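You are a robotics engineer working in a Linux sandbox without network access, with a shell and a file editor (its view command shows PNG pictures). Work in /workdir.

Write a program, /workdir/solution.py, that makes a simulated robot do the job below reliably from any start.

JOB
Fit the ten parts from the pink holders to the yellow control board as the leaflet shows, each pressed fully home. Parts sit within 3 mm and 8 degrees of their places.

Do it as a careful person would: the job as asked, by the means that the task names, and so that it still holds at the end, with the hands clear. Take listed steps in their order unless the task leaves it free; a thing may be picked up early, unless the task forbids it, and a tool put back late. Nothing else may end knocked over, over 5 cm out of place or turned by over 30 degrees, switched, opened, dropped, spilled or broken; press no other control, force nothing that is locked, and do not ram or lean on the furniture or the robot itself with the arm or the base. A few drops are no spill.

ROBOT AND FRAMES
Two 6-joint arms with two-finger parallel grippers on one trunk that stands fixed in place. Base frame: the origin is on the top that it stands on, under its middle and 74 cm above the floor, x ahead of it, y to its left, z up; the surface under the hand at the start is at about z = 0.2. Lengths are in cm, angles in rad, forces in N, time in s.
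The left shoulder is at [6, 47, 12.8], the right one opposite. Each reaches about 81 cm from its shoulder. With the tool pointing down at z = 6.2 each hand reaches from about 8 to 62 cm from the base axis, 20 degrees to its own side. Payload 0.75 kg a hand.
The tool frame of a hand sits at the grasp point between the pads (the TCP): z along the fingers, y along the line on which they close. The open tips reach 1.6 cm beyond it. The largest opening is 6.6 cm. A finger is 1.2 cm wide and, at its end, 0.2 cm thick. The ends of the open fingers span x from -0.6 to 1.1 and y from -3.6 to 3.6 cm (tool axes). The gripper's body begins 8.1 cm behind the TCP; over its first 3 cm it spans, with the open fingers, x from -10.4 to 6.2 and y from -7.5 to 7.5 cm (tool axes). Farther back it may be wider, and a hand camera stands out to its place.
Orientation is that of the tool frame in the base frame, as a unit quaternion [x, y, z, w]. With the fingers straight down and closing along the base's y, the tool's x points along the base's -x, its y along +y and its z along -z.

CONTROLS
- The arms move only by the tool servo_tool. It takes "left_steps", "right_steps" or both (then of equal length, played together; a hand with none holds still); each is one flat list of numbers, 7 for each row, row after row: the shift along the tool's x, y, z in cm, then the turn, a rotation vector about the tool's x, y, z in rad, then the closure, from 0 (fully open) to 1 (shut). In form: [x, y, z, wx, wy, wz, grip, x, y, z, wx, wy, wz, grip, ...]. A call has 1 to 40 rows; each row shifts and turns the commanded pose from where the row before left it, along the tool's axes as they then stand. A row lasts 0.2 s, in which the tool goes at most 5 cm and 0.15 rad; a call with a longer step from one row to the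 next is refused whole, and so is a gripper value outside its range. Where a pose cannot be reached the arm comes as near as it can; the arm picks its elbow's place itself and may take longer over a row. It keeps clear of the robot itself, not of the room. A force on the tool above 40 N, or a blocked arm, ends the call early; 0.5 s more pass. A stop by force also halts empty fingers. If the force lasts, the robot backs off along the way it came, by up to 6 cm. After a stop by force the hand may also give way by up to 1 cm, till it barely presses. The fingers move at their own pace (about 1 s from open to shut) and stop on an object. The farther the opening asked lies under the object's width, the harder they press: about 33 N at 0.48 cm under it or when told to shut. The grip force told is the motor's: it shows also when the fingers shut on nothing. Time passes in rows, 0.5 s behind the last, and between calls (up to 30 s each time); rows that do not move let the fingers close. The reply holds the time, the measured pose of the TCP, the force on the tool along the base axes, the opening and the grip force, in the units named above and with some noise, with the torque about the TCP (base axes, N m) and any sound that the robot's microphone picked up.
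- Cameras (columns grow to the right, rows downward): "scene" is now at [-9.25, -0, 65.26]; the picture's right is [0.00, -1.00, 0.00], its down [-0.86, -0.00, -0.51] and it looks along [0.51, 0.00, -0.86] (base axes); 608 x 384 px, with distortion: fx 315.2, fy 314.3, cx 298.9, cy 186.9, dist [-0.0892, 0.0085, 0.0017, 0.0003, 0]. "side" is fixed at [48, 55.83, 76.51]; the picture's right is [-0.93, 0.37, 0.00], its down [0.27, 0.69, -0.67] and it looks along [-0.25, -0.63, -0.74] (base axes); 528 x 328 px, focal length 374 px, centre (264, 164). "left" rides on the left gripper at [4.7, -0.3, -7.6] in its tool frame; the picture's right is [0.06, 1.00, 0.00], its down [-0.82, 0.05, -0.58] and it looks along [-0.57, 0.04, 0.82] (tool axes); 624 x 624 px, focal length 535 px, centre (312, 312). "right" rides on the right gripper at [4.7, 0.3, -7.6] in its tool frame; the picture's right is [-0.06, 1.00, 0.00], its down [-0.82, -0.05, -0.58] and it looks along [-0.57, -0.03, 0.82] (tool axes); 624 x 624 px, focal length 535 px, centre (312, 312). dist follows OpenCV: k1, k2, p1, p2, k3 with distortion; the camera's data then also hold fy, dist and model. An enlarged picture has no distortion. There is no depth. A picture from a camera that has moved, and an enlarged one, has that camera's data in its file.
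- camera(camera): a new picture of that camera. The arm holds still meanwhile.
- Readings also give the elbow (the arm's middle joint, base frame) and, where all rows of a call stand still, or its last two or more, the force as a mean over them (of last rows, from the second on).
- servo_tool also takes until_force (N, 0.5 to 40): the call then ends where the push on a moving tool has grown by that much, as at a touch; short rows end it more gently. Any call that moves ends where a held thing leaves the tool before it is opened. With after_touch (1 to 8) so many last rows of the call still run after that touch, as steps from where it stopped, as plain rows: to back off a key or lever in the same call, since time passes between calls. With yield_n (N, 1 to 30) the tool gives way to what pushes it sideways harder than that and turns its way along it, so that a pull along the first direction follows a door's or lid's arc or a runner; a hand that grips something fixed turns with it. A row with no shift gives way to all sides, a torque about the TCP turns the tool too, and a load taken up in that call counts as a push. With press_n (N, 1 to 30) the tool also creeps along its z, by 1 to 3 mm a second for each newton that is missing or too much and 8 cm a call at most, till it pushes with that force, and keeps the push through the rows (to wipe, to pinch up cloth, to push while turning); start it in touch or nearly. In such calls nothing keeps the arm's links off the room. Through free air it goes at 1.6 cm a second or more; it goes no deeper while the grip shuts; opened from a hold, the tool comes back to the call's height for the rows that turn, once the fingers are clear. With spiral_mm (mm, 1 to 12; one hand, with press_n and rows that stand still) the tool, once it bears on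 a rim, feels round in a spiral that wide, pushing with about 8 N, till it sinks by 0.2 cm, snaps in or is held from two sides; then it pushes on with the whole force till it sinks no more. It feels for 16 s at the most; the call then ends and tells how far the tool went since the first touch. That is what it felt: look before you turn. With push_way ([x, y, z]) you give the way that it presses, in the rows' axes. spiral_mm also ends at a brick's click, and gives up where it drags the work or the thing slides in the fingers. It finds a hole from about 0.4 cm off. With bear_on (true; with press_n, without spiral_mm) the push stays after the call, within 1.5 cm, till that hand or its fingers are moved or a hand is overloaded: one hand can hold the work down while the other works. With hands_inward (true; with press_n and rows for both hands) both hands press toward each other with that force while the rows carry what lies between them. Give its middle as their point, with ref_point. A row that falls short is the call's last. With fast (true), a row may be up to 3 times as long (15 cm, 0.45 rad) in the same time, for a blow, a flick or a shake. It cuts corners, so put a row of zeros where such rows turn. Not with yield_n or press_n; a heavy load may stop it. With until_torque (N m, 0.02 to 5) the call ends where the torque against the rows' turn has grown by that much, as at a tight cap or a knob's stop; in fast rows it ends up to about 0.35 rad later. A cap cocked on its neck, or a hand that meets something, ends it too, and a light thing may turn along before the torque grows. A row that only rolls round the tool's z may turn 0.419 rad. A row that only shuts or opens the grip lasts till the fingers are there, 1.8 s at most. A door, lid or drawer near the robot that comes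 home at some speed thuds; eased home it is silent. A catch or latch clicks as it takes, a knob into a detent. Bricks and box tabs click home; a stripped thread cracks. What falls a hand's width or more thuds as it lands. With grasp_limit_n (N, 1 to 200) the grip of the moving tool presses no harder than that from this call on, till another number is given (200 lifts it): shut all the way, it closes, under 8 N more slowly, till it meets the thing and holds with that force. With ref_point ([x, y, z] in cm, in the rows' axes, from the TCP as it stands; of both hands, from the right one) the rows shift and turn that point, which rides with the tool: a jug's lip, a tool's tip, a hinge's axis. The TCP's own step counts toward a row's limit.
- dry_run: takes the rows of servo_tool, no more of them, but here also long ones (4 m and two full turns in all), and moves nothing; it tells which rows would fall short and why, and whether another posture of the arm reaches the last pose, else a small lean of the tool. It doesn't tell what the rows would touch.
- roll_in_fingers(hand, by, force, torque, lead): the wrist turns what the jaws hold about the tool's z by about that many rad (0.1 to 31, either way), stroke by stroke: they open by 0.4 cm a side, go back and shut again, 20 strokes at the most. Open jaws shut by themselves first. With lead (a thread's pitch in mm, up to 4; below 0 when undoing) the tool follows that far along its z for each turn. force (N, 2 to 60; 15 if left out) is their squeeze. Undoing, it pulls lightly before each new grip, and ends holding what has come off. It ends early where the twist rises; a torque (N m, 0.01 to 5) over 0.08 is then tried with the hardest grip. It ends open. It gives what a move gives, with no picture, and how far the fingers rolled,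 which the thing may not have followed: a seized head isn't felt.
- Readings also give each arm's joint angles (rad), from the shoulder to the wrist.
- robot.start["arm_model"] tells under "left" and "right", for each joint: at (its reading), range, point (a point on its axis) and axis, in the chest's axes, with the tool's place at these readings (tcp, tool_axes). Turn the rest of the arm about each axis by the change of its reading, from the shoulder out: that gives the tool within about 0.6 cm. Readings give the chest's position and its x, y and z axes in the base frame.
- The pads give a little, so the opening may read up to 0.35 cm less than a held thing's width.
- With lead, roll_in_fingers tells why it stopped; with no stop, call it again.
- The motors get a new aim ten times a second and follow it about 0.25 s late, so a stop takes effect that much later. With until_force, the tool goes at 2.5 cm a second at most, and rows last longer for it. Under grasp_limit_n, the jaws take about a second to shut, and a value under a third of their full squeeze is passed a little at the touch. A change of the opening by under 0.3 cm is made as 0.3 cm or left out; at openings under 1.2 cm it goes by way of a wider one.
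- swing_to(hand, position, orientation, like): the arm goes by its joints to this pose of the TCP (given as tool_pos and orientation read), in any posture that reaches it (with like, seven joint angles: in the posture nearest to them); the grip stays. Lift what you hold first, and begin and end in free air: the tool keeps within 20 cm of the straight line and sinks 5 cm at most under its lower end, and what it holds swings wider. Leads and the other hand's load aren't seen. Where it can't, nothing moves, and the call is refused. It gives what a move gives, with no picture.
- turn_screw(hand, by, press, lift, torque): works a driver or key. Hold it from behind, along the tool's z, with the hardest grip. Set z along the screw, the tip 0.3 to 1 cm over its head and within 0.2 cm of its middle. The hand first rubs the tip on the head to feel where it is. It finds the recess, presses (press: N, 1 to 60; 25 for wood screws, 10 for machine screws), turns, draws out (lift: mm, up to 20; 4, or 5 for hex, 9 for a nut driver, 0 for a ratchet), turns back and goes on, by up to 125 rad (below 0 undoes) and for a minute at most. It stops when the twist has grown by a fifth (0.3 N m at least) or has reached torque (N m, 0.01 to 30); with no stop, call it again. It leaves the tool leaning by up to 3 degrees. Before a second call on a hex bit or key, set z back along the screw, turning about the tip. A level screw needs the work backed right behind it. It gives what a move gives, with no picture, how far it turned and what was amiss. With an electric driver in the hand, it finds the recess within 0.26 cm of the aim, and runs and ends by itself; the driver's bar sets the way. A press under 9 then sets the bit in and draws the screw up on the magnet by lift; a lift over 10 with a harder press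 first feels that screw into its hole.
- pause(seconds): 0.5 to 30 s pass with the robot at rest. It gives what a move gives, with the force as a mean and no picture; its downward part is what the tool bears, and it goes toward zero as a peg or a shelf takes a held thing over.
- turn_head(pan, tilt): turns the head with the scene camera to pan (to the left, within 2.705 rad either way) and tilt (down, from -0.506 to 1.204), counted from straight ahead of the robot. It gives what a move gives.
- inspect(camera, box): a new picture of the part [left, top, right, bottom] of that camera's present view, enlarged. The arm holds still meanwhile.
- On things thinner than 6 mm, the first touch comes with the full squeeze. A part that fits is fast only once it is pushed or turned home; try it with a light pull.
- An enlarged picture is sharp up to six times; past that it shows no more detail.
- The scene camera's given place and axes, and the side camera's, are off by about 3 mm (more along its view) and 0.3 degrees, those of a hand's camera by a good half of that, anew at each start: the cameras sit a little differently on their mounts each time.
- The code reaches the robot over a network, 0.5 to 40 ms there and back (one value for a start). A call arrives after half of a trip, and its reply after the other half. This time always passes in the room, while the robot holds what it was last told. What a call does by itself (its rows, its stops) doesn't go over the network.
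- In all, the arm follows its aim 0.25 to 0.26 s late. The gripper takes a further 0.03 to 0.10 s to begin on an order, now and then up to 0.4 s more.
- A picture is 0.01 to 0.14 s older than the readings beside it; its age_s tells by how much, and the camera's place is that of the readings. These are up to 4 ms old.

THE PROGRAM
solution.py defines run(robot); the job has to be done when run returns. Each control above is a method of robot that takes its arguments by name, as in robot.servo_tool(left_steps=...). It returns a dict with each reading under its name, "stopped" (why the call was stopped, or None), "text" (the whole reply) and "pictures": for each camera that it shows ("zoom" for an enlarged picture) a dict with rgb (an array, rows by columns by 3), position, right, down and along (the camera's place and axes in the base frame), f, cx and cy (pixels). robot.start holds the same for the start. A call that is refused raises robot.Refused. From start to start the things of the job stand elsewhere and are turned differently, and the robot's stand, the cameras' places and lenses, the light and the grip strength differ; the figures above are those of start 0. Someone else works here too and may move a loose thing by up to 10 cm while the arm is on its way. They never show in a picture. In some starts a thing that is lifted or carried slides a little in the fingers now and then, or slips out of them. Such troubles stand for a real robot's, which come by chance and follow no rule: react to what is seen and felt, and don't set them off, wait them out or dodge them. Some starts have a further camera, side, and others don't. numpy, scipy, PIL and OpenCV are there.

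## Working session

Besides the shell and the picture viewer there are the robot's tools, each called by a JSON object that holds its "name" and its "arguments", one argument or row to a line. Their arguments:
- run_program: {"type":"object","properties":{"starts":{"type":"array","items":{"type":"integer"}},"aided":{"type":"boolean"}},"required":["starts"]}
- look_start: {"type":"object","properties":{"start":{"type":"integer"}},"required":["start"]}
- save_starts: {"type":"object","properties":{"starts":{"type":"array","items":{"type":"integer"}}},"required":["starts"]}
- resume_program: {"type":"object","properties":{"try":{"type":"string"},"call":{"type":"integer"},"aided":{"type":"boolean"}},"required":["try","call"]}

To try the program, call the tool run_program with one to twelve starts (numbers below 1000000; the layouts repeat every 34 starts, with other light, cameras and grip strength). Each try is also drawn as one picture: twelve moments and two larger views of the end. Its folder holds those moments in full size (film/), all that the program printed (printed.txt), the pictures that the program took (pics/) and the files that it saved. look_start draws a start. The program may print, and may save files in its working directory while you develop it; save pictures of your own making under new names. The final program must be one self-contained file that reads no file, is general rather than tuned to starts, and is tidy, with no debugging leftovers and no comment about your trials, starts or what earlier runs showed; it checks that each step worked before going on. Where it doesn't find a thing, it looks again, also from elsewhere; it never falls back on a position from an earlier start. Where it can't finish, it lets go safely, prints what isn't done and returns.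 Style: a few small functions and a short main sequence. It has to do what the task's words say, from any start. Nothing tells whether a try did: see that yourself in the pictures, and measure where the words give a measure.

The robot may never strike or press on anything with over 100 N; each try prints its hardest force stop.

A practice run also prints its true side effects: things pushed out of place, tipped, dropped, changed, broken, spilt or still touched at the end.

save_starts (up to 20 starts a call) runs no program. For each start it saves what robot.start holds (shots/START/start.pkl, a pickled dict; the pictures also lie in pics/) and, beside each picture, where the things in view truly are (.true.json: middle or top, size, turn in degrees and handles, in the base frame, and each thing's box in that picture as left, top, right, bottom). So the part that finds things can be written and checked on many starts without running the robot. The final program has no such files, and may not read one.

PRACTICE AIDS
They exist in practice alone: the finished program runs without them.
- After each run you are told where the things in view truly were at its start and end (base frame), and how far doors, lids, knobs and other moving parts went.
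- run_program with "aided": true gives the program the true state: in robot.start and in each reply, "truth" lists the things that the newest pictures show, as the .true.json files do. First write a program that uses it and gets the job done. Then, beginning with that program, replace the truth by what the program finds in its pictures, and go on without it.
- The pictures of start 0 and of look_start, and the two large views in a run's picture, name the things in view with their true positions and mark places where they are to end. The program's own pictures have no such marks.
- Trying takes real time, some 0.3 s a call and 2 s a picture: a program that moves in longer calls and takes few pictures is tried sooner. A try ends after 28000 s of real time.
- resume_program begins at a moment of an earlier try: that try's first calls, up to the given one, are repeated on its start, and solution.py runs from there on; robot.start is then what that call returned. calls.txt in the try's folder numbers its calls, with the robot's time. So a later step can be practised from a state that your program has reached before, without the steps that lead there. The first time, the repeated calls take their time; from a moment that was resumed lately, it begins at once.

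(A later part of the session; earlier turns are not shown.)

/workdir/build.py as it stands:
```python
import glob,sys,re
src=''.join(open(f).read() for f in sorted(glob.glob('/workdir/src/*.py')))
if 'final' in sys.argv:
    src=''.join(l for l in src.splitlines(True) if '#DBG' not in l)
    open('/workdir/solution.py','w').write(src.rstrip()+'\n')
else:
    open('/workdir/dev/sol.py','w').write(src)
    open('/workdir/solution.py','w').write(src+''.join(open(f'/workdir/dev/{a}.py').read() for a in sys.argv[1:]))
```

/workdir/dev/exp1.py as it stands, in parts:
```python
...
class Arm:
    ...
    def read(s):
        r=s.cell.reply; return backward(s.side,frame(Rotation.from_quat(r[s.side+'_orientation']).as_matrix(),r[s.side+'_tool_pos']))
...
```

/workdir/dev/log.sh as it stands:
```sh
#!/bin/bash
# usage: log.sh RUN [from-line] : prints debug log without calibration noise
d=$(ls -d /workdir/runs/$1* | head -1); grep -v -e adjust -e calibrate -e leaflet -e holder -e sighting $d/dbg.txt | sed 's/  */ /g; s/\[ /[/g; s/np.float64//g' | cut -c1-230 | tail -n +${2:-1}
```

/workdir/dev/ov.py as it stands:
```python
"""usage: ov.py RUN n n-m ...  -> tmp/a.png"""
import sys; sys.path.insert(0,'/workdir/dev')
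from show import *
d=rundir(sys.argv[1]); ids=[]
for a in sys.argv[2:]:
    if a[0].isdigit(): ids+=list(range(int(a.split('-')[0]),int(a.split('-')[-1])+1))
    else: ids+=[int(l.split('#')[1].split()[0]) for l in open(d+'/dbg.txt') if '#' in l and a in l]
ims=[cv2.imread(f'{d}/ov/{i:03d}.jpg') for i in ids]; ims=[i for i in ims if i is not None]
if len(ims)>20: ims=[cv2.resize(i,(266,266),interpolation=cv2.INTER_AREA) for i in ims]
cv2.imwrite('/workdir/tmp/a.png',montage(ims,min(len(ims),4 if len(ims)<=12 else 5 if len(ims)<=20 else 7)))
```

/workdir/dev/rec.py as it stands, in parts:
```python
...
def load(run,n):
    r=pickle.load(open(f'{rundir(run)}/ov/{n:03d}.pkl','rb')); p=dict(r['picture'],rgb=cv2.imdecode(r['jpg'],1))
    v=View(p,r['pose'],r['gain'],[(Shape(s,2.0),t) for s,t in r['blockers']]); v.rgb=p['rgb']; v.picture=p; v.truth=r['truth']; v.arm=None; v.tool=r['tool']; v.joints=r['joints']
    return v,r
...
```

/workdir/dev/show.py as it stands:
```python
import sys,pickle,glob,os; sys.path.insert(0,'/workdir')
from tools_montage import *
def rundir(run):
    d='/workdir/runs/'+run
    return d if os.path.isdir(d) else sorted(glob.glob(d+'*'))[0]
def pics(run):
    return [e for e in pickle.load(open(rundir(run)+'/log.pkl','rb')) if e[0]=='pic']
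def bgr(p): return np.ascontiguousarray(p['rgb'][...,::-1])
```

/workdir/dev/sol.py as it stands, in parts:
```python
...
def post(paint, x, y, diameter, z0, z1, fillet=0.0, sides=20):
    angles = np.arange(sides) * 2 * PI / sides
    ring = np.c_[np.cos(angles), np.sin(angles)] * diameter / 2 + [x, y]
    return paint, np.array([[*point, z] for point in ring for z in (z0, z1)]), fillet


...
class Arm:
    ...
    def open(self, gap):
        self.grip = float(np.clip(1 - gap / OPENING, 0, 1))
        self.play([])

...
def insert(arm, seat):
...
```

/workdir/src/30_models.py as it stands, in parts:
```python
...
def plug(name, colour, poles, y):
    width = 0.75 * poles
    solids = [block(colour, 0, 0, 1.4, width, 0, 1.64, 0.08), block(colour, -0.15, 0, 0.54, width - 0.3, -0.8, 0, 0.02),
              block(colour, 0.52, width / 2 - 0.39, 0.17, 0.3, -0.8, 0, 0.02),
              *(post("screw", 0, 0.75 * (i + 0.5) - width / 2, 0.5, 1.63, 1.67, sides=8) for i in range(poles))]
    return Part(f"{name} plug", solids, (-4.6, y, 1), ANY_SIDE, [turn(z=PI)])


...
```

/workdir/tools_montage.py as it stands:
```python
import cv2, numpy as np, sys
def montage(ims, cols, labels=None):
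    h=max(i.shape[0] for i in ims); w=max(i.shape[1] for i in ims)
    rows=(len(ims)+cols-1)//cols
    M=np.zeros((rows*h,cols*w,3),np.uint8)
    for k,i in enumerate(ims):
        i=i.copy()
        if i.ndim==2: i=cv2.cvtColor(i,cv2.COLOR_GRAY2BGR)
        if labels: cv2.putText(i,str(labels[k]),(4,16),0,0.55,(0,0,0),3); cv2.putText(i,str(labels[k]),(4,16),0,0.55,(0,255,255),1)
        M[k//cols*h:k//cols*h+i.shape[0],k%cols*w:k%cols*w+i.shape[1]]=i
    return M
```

View /workdir/tmp/a.png

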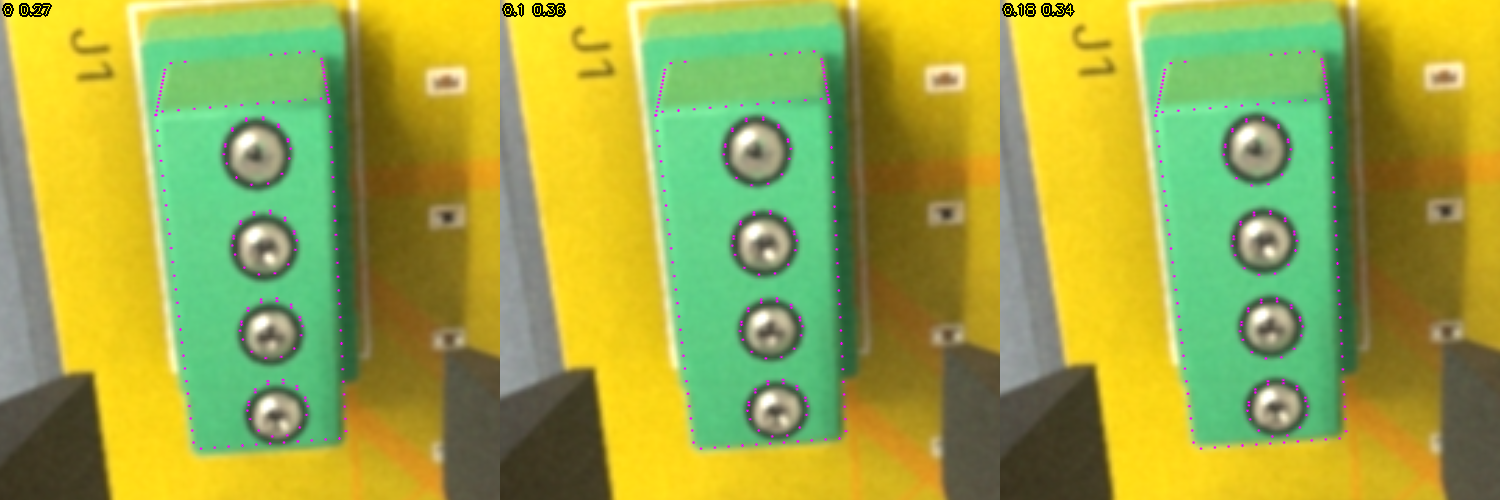

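```bash
cd /workdir; python3 - <<'EOF'
s=open('src/30_models.py').read()
s=s.replace('post("screw", 0, 0.75 * (i + 0.5) - width / 2, 0.5, 1.63, 1.67, sides=8)','post("screw", 0.095, 0.75 * (i + 0.5) - width / 2, 0.55, 1.63, 1.7, sides=10)')
open('src/30_models.py','w').write(s)
EOF
python3 build.py common e_ins; for r in 016_start0 016_start1 016_start3; do echo == $r; dev/log.sh $r | grep -B3 SETBACK | grep -v -e '^--' -e held -e ' grasp' | sed 's/^\[[^]]*\] //' | cut -c1-150; done
```

```text
== 016_start0
#84 track orange fuse 0.34 19.47 [11.08] [0.] true [47.6, 20.1, 0.6] err [0.24 0.25 -0.24] yaw 0 tilt 87/88
gap 0.00 2.90 25.60
SETBACK missed the orange fuse
#88 examine relay K1 [6.36 4.39 0.98 0.51 -0.68] true [16.7, 26.5, 1.5] err [0.22 0.2 -0.18] yaw 6 tilt 96/95
#89 track relay K1 0.18 33.38 [6.63 3.85 4.45 3.06] [0. -2.78 -2.18 -3.57] true [16.7, 26.5, 1.5] err [0.22 0.2 -0.18] yaw 9 tilt 97/95
#90 track relay K1 0.24 27.83 [9.74 4.67 5.83 7.01] [0. -7.85 -6.09 -6.3 ] true [16.7, 26.5, 1.5] err [0.33 0.14 -0.11] yaw 5 tilt 96/95
SETBACK the relay K1 is not where it seemed to be
#94 examine relay K2 [6.56 4.33 1.23 0.49 -1.04] true [16.7, 26.5, 1.5] err [0.22 0.21 -0.17] yaw 6 tilt 95/95
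#95 track relay K2 0.19 33.37 [6.71 3.79 4.51 2.98] [0. -2.92 -2.2 -3.73] true [16.7, 26.5, 1.5] err [0.2 0.21 -0.17] yaw 10 tilt 97/95
#96 track relay K2 0.24 27.84 [9.65 4.65 5.19 6.36] [0. -7.92 -6.65 -7.02] true [16.7, 26.5, 1.5] err [0.33 0.14 -0.12] yaw 5 tilt 96/95
SETBACK the relay K2 is not where it seemed to be
#159 track grey plug 0.45 16.77 [12.33 7.92] [0. -21.05] true [37.4, 9.0, 6.9] err [0.47 0.44 -0.31] yaw 1 tilt 90/90
meeting inf None False
SETBACK no meeting
REPLY right None ['stops so far: 1, the hardest at 40 N']
#190 track knob 0.30 7.47 [4.46 2.48] [0. -1.98] true [32.8, -20.1, 2.8] err [0.65 1. -1.5 ] yaw -49 tilt 93/0
#191 track knob 0.07 11.34 [-0.46 0.28] [0. -1.25] true [32.8, -20.1, 2.8] err [0.31 0.44 -1.42] yaw -51 tilt 94/0
SETBACK the knob is not where it seemed to be
== 016_start1
#0 board 0.57 [1.24 1.18 1.01] [32.25 -1.97 2.86]
CK cal call 44
plans []
SETBACK no way to get at the green fuse
plans []
SETBACK no way to get at the red fuse
#26 examine orange fuse [17.44 5.63 2.95 2.94 1.21] true [21.7, 13.5, 0.5] err [0.31 -0.04 0.01] yaw 0 tilt 94/92
#27 track orange fuse 0.37 28.15 [17.4] [0.] true [21.7, 13.5, 0.5] err [0.3 -0.04 -0.01] yaw 0 tilt 94/92
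#28 track orange fuse 0.04 23.10 [-9.23] [0.] true [17.0, 16.4, 0.4] err [4.41 -3.02 0.02] yaw -0 tilt 94/88
SETBACK the orange fuse is not where it seemed to be
#37 track relay K1 0.21 24.70 [4.66 0.49 1.44 2.22] [0. -23.37 -17.3 -15.33] true [47.6, 27.2, 7.7] err [0.28 0. -0.06] yaw -24 tilt 91/91
meeting inf None False
SETBACK no meeting
#41 examine relay K2 [-5.04 -5.74 -5.83 -6.1 -6.47] true [42.8, 22.2, 2.4] err [-0. -0.02 -0.9 ] yaw -91 tilt 90/148
#42 track relay K2 0.06 30.62 [-6. -7.44 -6.51 -5.76] [0. -0.24 -1.68 -0.75] true [42.8, 22.2, 2.4] err [-0.05 -0.09 -0.98] yaw -85 tilt 91/148
#43 track relay K2 0.08 21.19 [-3.1 -2.89 -2.74 -2.87] [0. -0.03 -1.32 -0.52] true [42.8, 22.2, 2.4] err [-0.42 0.31 -1.1 ] yaw -84 tilt 90/148
SETBACK the relay K2 is not where it seemed to be
#102 track grey plug 0.30 16.86 [6.89 5.76] [0. -7.42] true [19.1, 9.4, 7.5] err [0.17 -0.06 -0.05] yaw -10 tilt 91/91
meeting inf None False
SETBACK no meeting
#111 track display 0.36 43.25 [21.55 20.79] [0. -6.54] true [23.6, -18.6, 7.6] err [0.07 0.08 -0.48] yaw -0 tilt 36/41
meeting inf None False
SETBACK no meeting
#120 track knob 0.47 8.33 [6.89 1.94] [0. -25.82] true [27.9, -33.3, 7.7] err [0.04 -0.05 -0.02] yaw -1 tilt 89/90
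meeting inf None False
SETBACK no meeting
== 016_start3
#26 track green fuse 0.29 25.36 [10.54] [0.] true [15.4, 0.0, 8.5] err [-0.08 0.09 -0.12] yaw -0 tilt 65/61
#27 track green fuse 0.00 0.00 [-0.] [0.] true [15.4, 0.0, 8.5] err [0.14 -0.36 -0.78] yaw -0 tilt 64/61
SETBACK lost sight of the green fuse
#37 track red fuse 0.45 18.43 [14.32] [0.] true [15.8, -0.1, 8.5] err [-0.02 0.05 -0.12] yaw 1 tilt 62/66
#38 track red fuse 0.00 0.00 [-0.] [0.] true [15.8, -0.2, 8.6] err [0.27 -0.07 -0.84] yaw -0 tilt 61/66
SETBACK lost sight of the red fuse
#42 examine orange fuse [-0. -0. -0. -0. -0.] true [38.0, 13.8, 0.6] err [-1.84 1.89 0.03] yaw -60 tilt 90/88
#43 track orange fuse 0.00 0.00 [-0.] [0.] true [38.0, 13.8, 0.6] err [-2.36 2.28 -0.25] yaw -60 tilt 90/88
#44 track orange fuse 0.00 0.00 [-0.] [0.] true [38.0, 13.8, 0.6] err [-2.39 1.59 -0.42] yaw -60 tilt 90/88
SETBACK the orange fuse is not where it seemed to be
#53 track relay K1 0.38 22.18 [13.23 6.51 5.74 8.57] [0. -29.3 -28.54 -17.14] true [38.7, -0.1, 7.0] err [-0.06 0.01 -0.26] yaw 8 tilt 90/90
meeting inf None False
SETBACK no meeting
#57 examine relay K2 [1.76 -1.16 -1.92 -3.13 -3.44] true [37.9, -2.0, 1.5] err [0.06 0.06 -0.17] yaw 165 tilt 91/90
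#58 track relay K2 0.13 33.19 [1.96 -1.9 -1.36 -1.41] [0. -3.86 -3.31 -3.36] true [37.9, -2.0, 1.5] err [0.03 0.08 -0.2 ] yaw 175 tilt 92/90
#59 track relay K2 0.28 28.26 [12.46 8.05 7.82 9.16] [0. -8.27 -7.95 -6.66] true [37.9, -2.0, 1.5] err [0.01 0.08 -0.24] yaw -103 tilt 90/90
SETBACK the relay K2 is not where it seemed to be
#83 examine green plug [-0. -0. -0. -0. -0.] true [40.1, 5.8, 0.9] err [-2.05 1.78 0. ] yaw -62 tilt 90/90
#84 track green plug 0.00 0.00 [-0. -0.] [0. 0.] true [40.1, 5.8, 0.9] err [-2.59 2.14 -0.29] yaw -62 tilt 90/90
#85 track green plug 0.00 0.00 [-0. -0.] [0. 0.] true [40.1, 5.8, 0.9] err [-2.58 1.45 -0.46] yaw -62 tilt 90/90
SETBACK the green plug is not where it seemed to be
#89 examine grey plug [-0. -0. -0. -0. -0.] true [32.4, 16.0, 0.9] err [-2.29 1. 0. ] yaw -79 tilt 90/90
#90 track grey plug 0.00 0.00 [-0. -0.] [0. 0.] true [32.4, 16.0, 0.9] err [-2.93 1.25 -0.18] yaw -79 tilt 90/90
#91 track grey plug 0.00 0.00 [-0. -0.] [0. 0.] true [32.4, 16.0, 0.9] err [-2.68 0.65 -0.47] yaw -79 tilt 90/90
SETBACK the grey plug is not where it seemed to be
#101 track display 0.35 38.85 [23.06 18.38] [0. -23.82] true [15.3, 0.1, 9.6] err [-0.02 0.01 -0.22] yaw -0 tilt 65/65
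#102 track display 0.00 0.00 [-0. -0.] [0. -23.82] true [15.3, 0.0, 9.5] err [-0.77 -0.01 0.16] yaw -0 tilt 65/65
SETBACK lost sight of the display
```

```bash
cd /workdir; dev/log.sh 016_start0 | grep -B9 'missed the orange' | cut -c1-200;  dev/log.sh 016_start0 | grep -e ' pick ' -e ' grasp ' -e ' gap ' -e meeting -e plans | cut -c1-150; dev/log.sh 016_start1 | grep -e ' pick ' -e meeting -e plans | cut -c1-150; grep leaflet runs/016_start1/dbg.txt | head -5; python3 dev/ov.py 016_start0 81-84 88-90 189
```

```text
[202 308s 267r] plans [((2.6564987404812794), 'left')]
[205 313s 271r] #80 examine orange fuse [14.82 7.16 0.77 0.76 0.09] true [47.6, 20.1, 0.6] err [0.07 0.4 -0.12] yaw -1 tilt 87/88
[207 318s 274r] #81 track orange fuse 0.32 27.34 [14.94] [0.] true [47.6, 20.1, 0.6] err [0.15 0.33 -0.19] yaw -0 tilt 88/88
[207 318s 274r] #82 track orange fuse 0.36 23.59 [15.83] [0.] true [47.6, 20.1, 0.6] err [0.32 0.24 -0.26] yaw -1 tilt 87/88
[207 318s 275r] pick left 2.67 2.90 4.30 [-0.94 0. 0.34] [1.49 0. 0.81]
[212 328s 281r] #83 track orange fuse 0.40 19.83 [14.04] [0.] true [47.6, 20.1, 0.6] err [0.27 0.35 -0.27] yaw 0 tilt 87/88
[214 329s 282r] #84 track orange fuse 0.34 19.47 [11.08] [0.] true [47.6, 20.1, 0.6] err [0.24 0.25 -0.24] yaw 0 tilt 87/88
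[216 332s 284r] grasp [-0.01 0.03 0.06 0. 0. -0.01]
[217 333s 284r] gap 0.00 2.90 25.60
[218 334s 285r] SETBACK missed the orange fuse
[50 70s 54r] plans [((2.820938004233678), 'left'), ((2.3426990958068394), 'right')]
[55 86s 65r] pick right 2.46 2.90 4.30 [-0.99 0. 0.15] [1.53 0. 1.09]
[64 100s 74r] grasp [0.05 0.08 0.09 0. -0. 0. ]
[65 102s 75r] gap 2.78 2.90 33.20
[68 104s 78r] meeting 0.89 ((0.87), (2.3), array([-1., -0., -0.]), array([0., 0., -1.]), array([0. , 0.25, 2.15])) [-0.33 0.48 0.81 15. 0. 9. ]
[79 120s 92r] grasp [0.06 -0.06 0.11 -0. -0. 0. ]
[80 121s 93r] gap 0.78 0.87 32.40
[124 182s 155r] plans [((5.902839221942287), 'left'), ((1.9857000290044884), 'right')]
[129 193s 163r] pick right 1.98 2.90 4.30 [-1. 0. -0.03] [1.37 0. 0.86]
[143 216s 175r] grasp [0.03 0. 0. 0. 0. 0. ]
[144 217s 176r] gap 2.81 2.90 32.90
[147 220s 179r] meeting 1.34 ((0.87), (2.3), array([1., 0., 0.]), array([0., 0., -1.]), array([0. , -0.25, 2.8 ])) [0.48 0.71 0.52 15. 0. 9. ]
[159 244s 203r] grasp [0.03 0.02 -0.02 0. 0. -0.01]
[160 245s 204r] gap 0.78 0.87 33.30
[202 308s 267r] plans [((2.6564987404812794), 'left')]
[207 318s 275r] pick left 2.67 2.90 4.30 [-0.94 0. 0.34] [1.49 0. 0.81]
[216 332s 284r] grasp [-0.01 0.03 0.06 0. 0. -0.01]
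[217 333s 284r] gap 0.00 2.90 25.60
[230 345s 295r] plans [((7.119396812318314), 'left'), ((11.24897636962549), 'right')]
[247 367s 312r] plans [((1.213936818690961), 'left'), ((11.24108442478317), 'right')]
[264 388s 327r] plans [((0.14332526964235986), 'right')]
[269 398s 334r] pick right 0.12 0.58 2.00 [0. 0. -1.] [0. 0.25 2.9 ]
[277 409s 341r] grasp [-0.07 -0.01 -0.04 -0. 0. 0.01]
[278 410s 342r] gap 0.32 0.58 33.20
[316 450s 393r] plans [((2.5574733073478577), 'left'), ((8.193821417203905), 'right')]
[321 464s 404r] pick left 4.49 3.00 3.70 [-0.98 0. -0.22] [1.45 0. 0.9 ]
[330 475s 411r] grasp [0.04 -0.02 0.07 -0. -0. -0.01]
[331 476s 411r] gap 2.93 3.00 32.80
[334 479s 414r] meeting 2.71 ((1.4), (2.8), array([-1., -0., -0.]), array([0., 0., -1.]), array([0. , 0.25, 2.4 ])) [0.44 -0.65 0.62 15. 0. 9. ]
[346 497s 430r] grasp [0.05 0.08 0.02 -0. 0. -0. ]
[347 498s 430r] gap 1.28 1.40 32.60
[397 570s 507r] plans [((4.010810383860687), 'left'), ((8.378596001795003), 'right')]
[402 582s 517r] pick left 3.88 2.25 3.60 [-0.84 0. 0.55] [1.78 0. -0.03]
[413 598s 526r] grasp [-0.11 0.02 -0.04 0. 0. -0. ]
[414 599s 527r] gap 2.15 2.25 32.90
[417 602s 530r] meeting inf None False
[417 602s 530r] SETBACK no meeting
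[429 614s 540r] plans [((2.1039756465415813), 'right')]
[434 624s 547r] pick right 2.16 4.60 6.00 [-0.98 0. 0.18] [1.06 0. 0.71]
[444 638s 555r] grasp [0.04 0.06 0.03 -0. -0. -0.01]
[445 639s 557r] gap 4.49 4.60 33.10
[448 642s 559r] meeting 1.69 ((2.2), (3.6), array([-1., -0., -0.]), array([0., 0., -1.]), array([0. , 0.25, 1.8 ])) [-0.34 0.46 0.82 15. 0. 9. ]
[459 661s 577r] grasp [-0.03 -0.04 0.08 -0. 0. 0. ]
[460 662s 578r] gap 2.09 2.20 32.90
[499 718s 634r] plans [((9.310539656871411), 'left'), ((0.35881260391251824), 'right')]
[50 69s 54r] plans []
[62 77s 61r] plans []
[74 85s 69r] plans [((1.6023430759972308), 'left'), ((5.586270664657404), 'right')]
[91 107s 85r] plans [((7.099377183918406), 'left')]
[96 118s 92r] pick left 7.06 2.60 4.00 [0. 1. 0.] [0. -0.9 1. ]
[110 132s 102r] meeting inf None False
[110 132s 102r] SETBACK no meeting
[122 142s 112r] plans [((1.8618752970836372), 'left')]
[139 164s 128r] plans [((0.1401206139507694), 'right')]
[144 173s 135r] pick right 0.21 0.58 2.00 [0. 0.03 -1. ] [0. 0.21 2.91]
[186 225s 185r] plans [((1.9439255157603688), 'left')]
[191 239s 196r] pick left 1.79 3.00 4.40 [-1. 0. -0.02] [1.1 0. 0.61]
[209 258s 214r] meeting 1.88 ((1.4), (2.8), array([1., 0., 0.]), array([0., 0., -1.]), array([0. , -0.25, 2.15])) [-0.5 -0.74 0.45 15. 0. 9. ]
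[284 367s 317r] plans [((7.0642806592280865), 'left'), ((7.360030130268116), 'right')]
[289 378s 324r] pick left 7.07 1.40 2.80 [0. 1. -0.02] [0. -0.73 0.6 ]
[307 396s 337r] meeting inf None False
[307 396s 337r] SETBACK no meeting
[319 407s 347r] plans [((1.380130454639362), 'right')]
[324 417s 355r] pick right 7.07 4.60 6.00 [-0.67 0. -0.75] [0.8 0. 1.18]
[337 430s 367r] meeting inf None False
[337 430s 367r] SETBACK no meeting
[349 443s 379r] plans [((7.083523427032459), 'right')]
[354 453s 387r] pick right 7.16 2.01 3.40 [-1. 0. -0.] [0.95 -0. 0.55]
[368 468s 400r] meeting inf None False
[368 468s 400r] SETBACK no meeting
[14 5s 8r] leaflet [61.5 61.5] [-32.67 -26.33]
[14 5s 8r] leaflet [45.12 45.98] [-28.33 -21.83]
[14 5s 8r] leaflet [53.13 52.93] [-24.67 -12.33]
[14 5s 8r] leaflet [40.4  40.91] [-15.17  11.  ]
[14 5s 8r] leaflet [52.9  53.19] [ 8.17 19.5 ]
```

View /workdir/tmp/a.png

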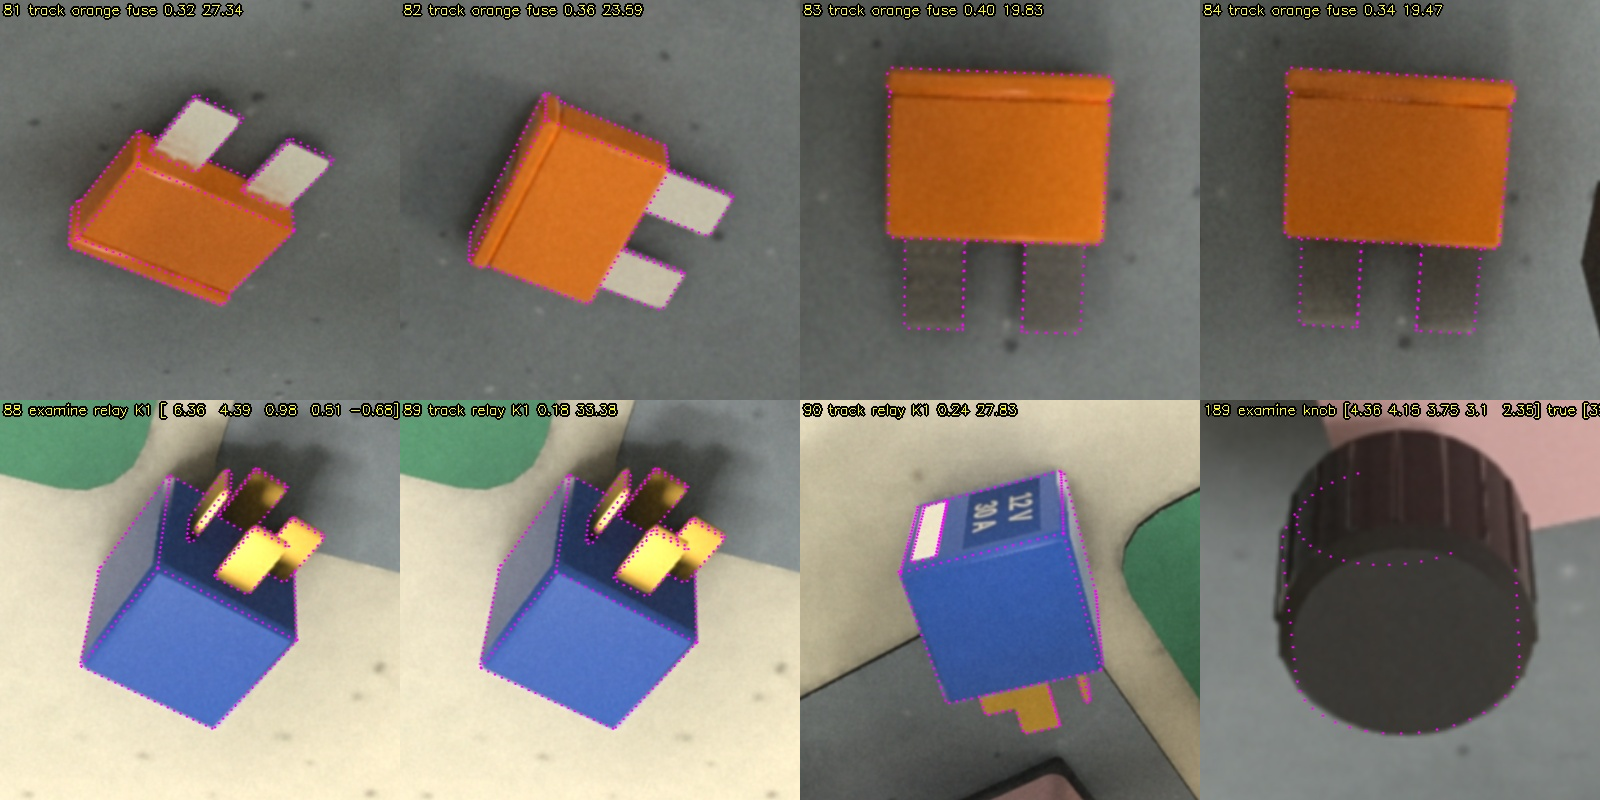

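```bash
cd /workdir
python3 - <<'EOF'
import json,glob,numpy as np
np.set_printoptions(suppress=True,precision=1,linewidth=200)
for s in range(34):
    ts={}
    for f in glob.glob(f'shots/{s}/pics/*.true.json'):
        d=json.load(open(f)); d=d if isinstance(d,list) else d.get('things',d)
        for t in d: ts[(t['name'],tuple(t['centre']))]=t
    g=lambda n:[t for (k,_),t in ts.items() if n in k]
    L=g('control board leaflet'); M=g('transformer leaflet'); nut=g('thumb nut')
    x0=nut[0]['centre'][0]+3.9 if nut else np.nan
    far=[(t['name'][:9],t['centre'][:2]) for t in ts.values() if t['centre'][0]>x0+16 and t['centre'][1]<32 and 'leaflet' not in t['name'] ]
    print(s,f'{x0:.1f}',[(round(t['centre'][0]-x0,1),t['centre'][1],t['yaw']) for t in L+M],' '.join(f'{n}:{c[0]-x0:.0f},{c[1]:.0f}' for n,c in far))
EOF
```

```text
0 27.3 [(27.6, -8.7, -87.0)] orange bl:20,20
1 32.3 [(30.2, -3.2, -90.0)] 
2 32.3 [(29.9, -4.0, -92.0)] 
3 27.3 [(28.5, -0.4, -95.0)] 
4 27.3 [(26.4, -10.1, -88.0)] green bla:16,15
5 27.3 [(29.6, -0.5, -89.0)] 
6 27.3 [(29.3, -4.6, -88.0)] orange bl:24,22
7 nan [(nan, 50.0, -90.0)] 
8 27.3 [(28.0, -3.1, -90.0)] 
9 32.3 [(30.0, 0.7, -92.0)] orange bl:18,26
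10 27.3 [(27.5, -8.4, -92.0)] blue plug:26,20
11 27.3 [(30.0, -5.7, -93.0)] 
12 32.3 [(31.0, -1.6, -89.0)] 
13 27.3 [(30.2, -6.6, -89.0)] blue plug:19,24
14 27.3 [(29.3, -8.5, -86.0)] 
15 27.3 [(27.5, 3.7, -88.0)] 
16 27.3 [(30.0, 8.7, -89.0)] blue plug:16,1
17 32.3 [(30.6, 4.7, -92.0)] red blade:23,-26
18 nan [(nan, 45.0, -90.0)] 
19 27.3 [(29.1, -2.9, -89.0)] 
20 27.3 [(29.8, 3.9, -93.0)] 
21 27.3 [(25.6, -13.9, -87.0)] green bla:22,17 orange bl:18,11
22 27.3 [(28.9, 1.0, -89.0)] red blade:18,-24
23 27.3 [(26.4, -9.7, -88.0)] 
24 27.3 [(29.9, -4.5, -91.0)] 
25 27.3 [(30.2, 1.4, -91.0)] green con:16,-29
26 27.3 [(29.6, -4.6, -92.0)] 
27 27.3 [(30.5, -1.6, -92.0)] 
28 32.3 [(29.9, -9.8, -92.0)] grey term:16,17
29 27.3 [(29.7, 0.5, -93.0)] 
30 27.3 [(28.3, -7.0, -88.0)] green bla:24,24
31 32.3 [(29.5, 0.6, -87.0)] orange bl:20,27
32 27.3 [(27.5, 10.1, -91.0)] 
33 27.3 [(26.5, -9.6, -91.0)] orange bl:26,22 green ter:21,22
```

```bash
cd /workdir; python3 - <<'EOF'
import sys,glob; sys.path.insert(0,'/workdir/dev')
from show import *
ims=[cv2.imread(glob.glob(f'shots/{s}/pics/*scene.png')[0])[:300] for s in (7,18,33,21,17,25)]
cv2.imwrite('tmp/a.png',montage(ims,3))
import json
for s in (7,18):
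    d=json.load(open(glob.glob(f'shots/{s}/pics/*scene*.true.json')[0])); d=d if isinstance(d,list) else d['things']
    print([(t['name'][:14],t['centre']) for t in d])
EOF
ls runs/008_start7 runs/008_start7/pics | head -20; cat dev/crops.py
```

```text
[('blue plug-in r', [51.3, 21.1, 1.5]), ('blue plug-in r', [39.9, 5.9, 1.9]), ('green controll', [42.8, -29.5, 3.2]), ('green blade fu', [24.1, -5.3, 1.0]), ('red blade fuse', [22.9, -28.5, 0.6]), ('orange blade f', [20.2, 1.2, 0.4]), ('green terminal', [22.0, -15.2, 0.9]), ('grey terminal ', [42.3, -0.9, 0.9]), ('red display mo', [44.8, -7.7, 1.2]), ('black knob', [40.8, -20.9, 1.1]), ('yellow primary', [34.0, 64.0, 1.2]), ('pink parts hol', [37.4, -29.8, 1.4]), ('three-legged f', [25.5, 64.5, 2.9]), ('steel clamp yo', [37.5, 50.0, 0.7]), ('transformer fo', [28.0, 50.0, 4.2]), ('transformer le', [58.8, 50.0, 13.4])]
[('blue plug-in r', [36.3, 2.2, 1.5]), ('blue plug-in r', [48.5, 18.5, 1.5]), ('green controll', [38.9, -33.5, 3.2]), ('green blade fu', [44.5, -18.6, 0.6]), ('red blade fuse', [23.2, -29.7, 0.6]), ('orange blade f', [22.4, 2.8, 0.6]), ('green terminal', [24.0, 14.3, 0.9]), ('grey terminal ', [47.8, 10.0, 0.9]), ('red display mo', [45.7, -39.0, 1.3]), ('black knob', [44.1, -25.2, 1.0]), ('steel clamp yo', [37.4, 45.0, 0.7]), ('transformer le', [58.8, 45.0, 13.4]), ('transformer fo', [27.9, 45.0, 4.2]), ('yellow primary', [34.0, 59.0, 1.2]), ('ferrite bar', [35.4, 31.0, 0.7]), ('copper seconda', [26.6, 31.0, 1.2])]
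runs/008_start7:
calls.txt
film
film.png
log.pkl
pics
printed.txt
solution.py

runs/008_start7/pics:
000_left.json
000_left.png
000_right.json
000_right.png
000_scene.json
000_scene.png
000_side.json
000_side.png
005_scene.json
005_scene.png
import sys; sys.path.insert(0,'/workdir/dev')
from show import *
from vis0 import *
runs=['007_start0']+[f'008_start{i}' for i in range(1,13)]
def samples(name):
    for k,r in enumerate(runs):
        P=pics(r); th=[t for t in P[0][4] if any(w in t['name'] for w in('relay','fuse','terminal','card','display','knob'))]
        for e,t in zip(P[7:],th):
            if name in e[2]: yield k,e[3],t
if __name__=='__main__':
    ims=[];labs=[]
    for n,m in(('green term',8),('grey term',13),('display',13),('knob',8),('relay',6)):
        for k,p,t in list(samples(n))[:m]:
            v=View(p); u=v.px(apply(inv(v.pose),np.array(t['centre'])))
            ims.append(cv2.resize(cv2.getRectSubPix(bgr(p),(140,140),tuple(map(float,u))),None,fx=1.6,fy=1.6,interpolation=cv2.INTER_CUBIC)); labs.append(f"{k} t{t['tilt']} y{t['yaw']:.0f}")
    cv2.imwrite('/workdir/tmp/crops.png',montage(ims,8,labs))
```

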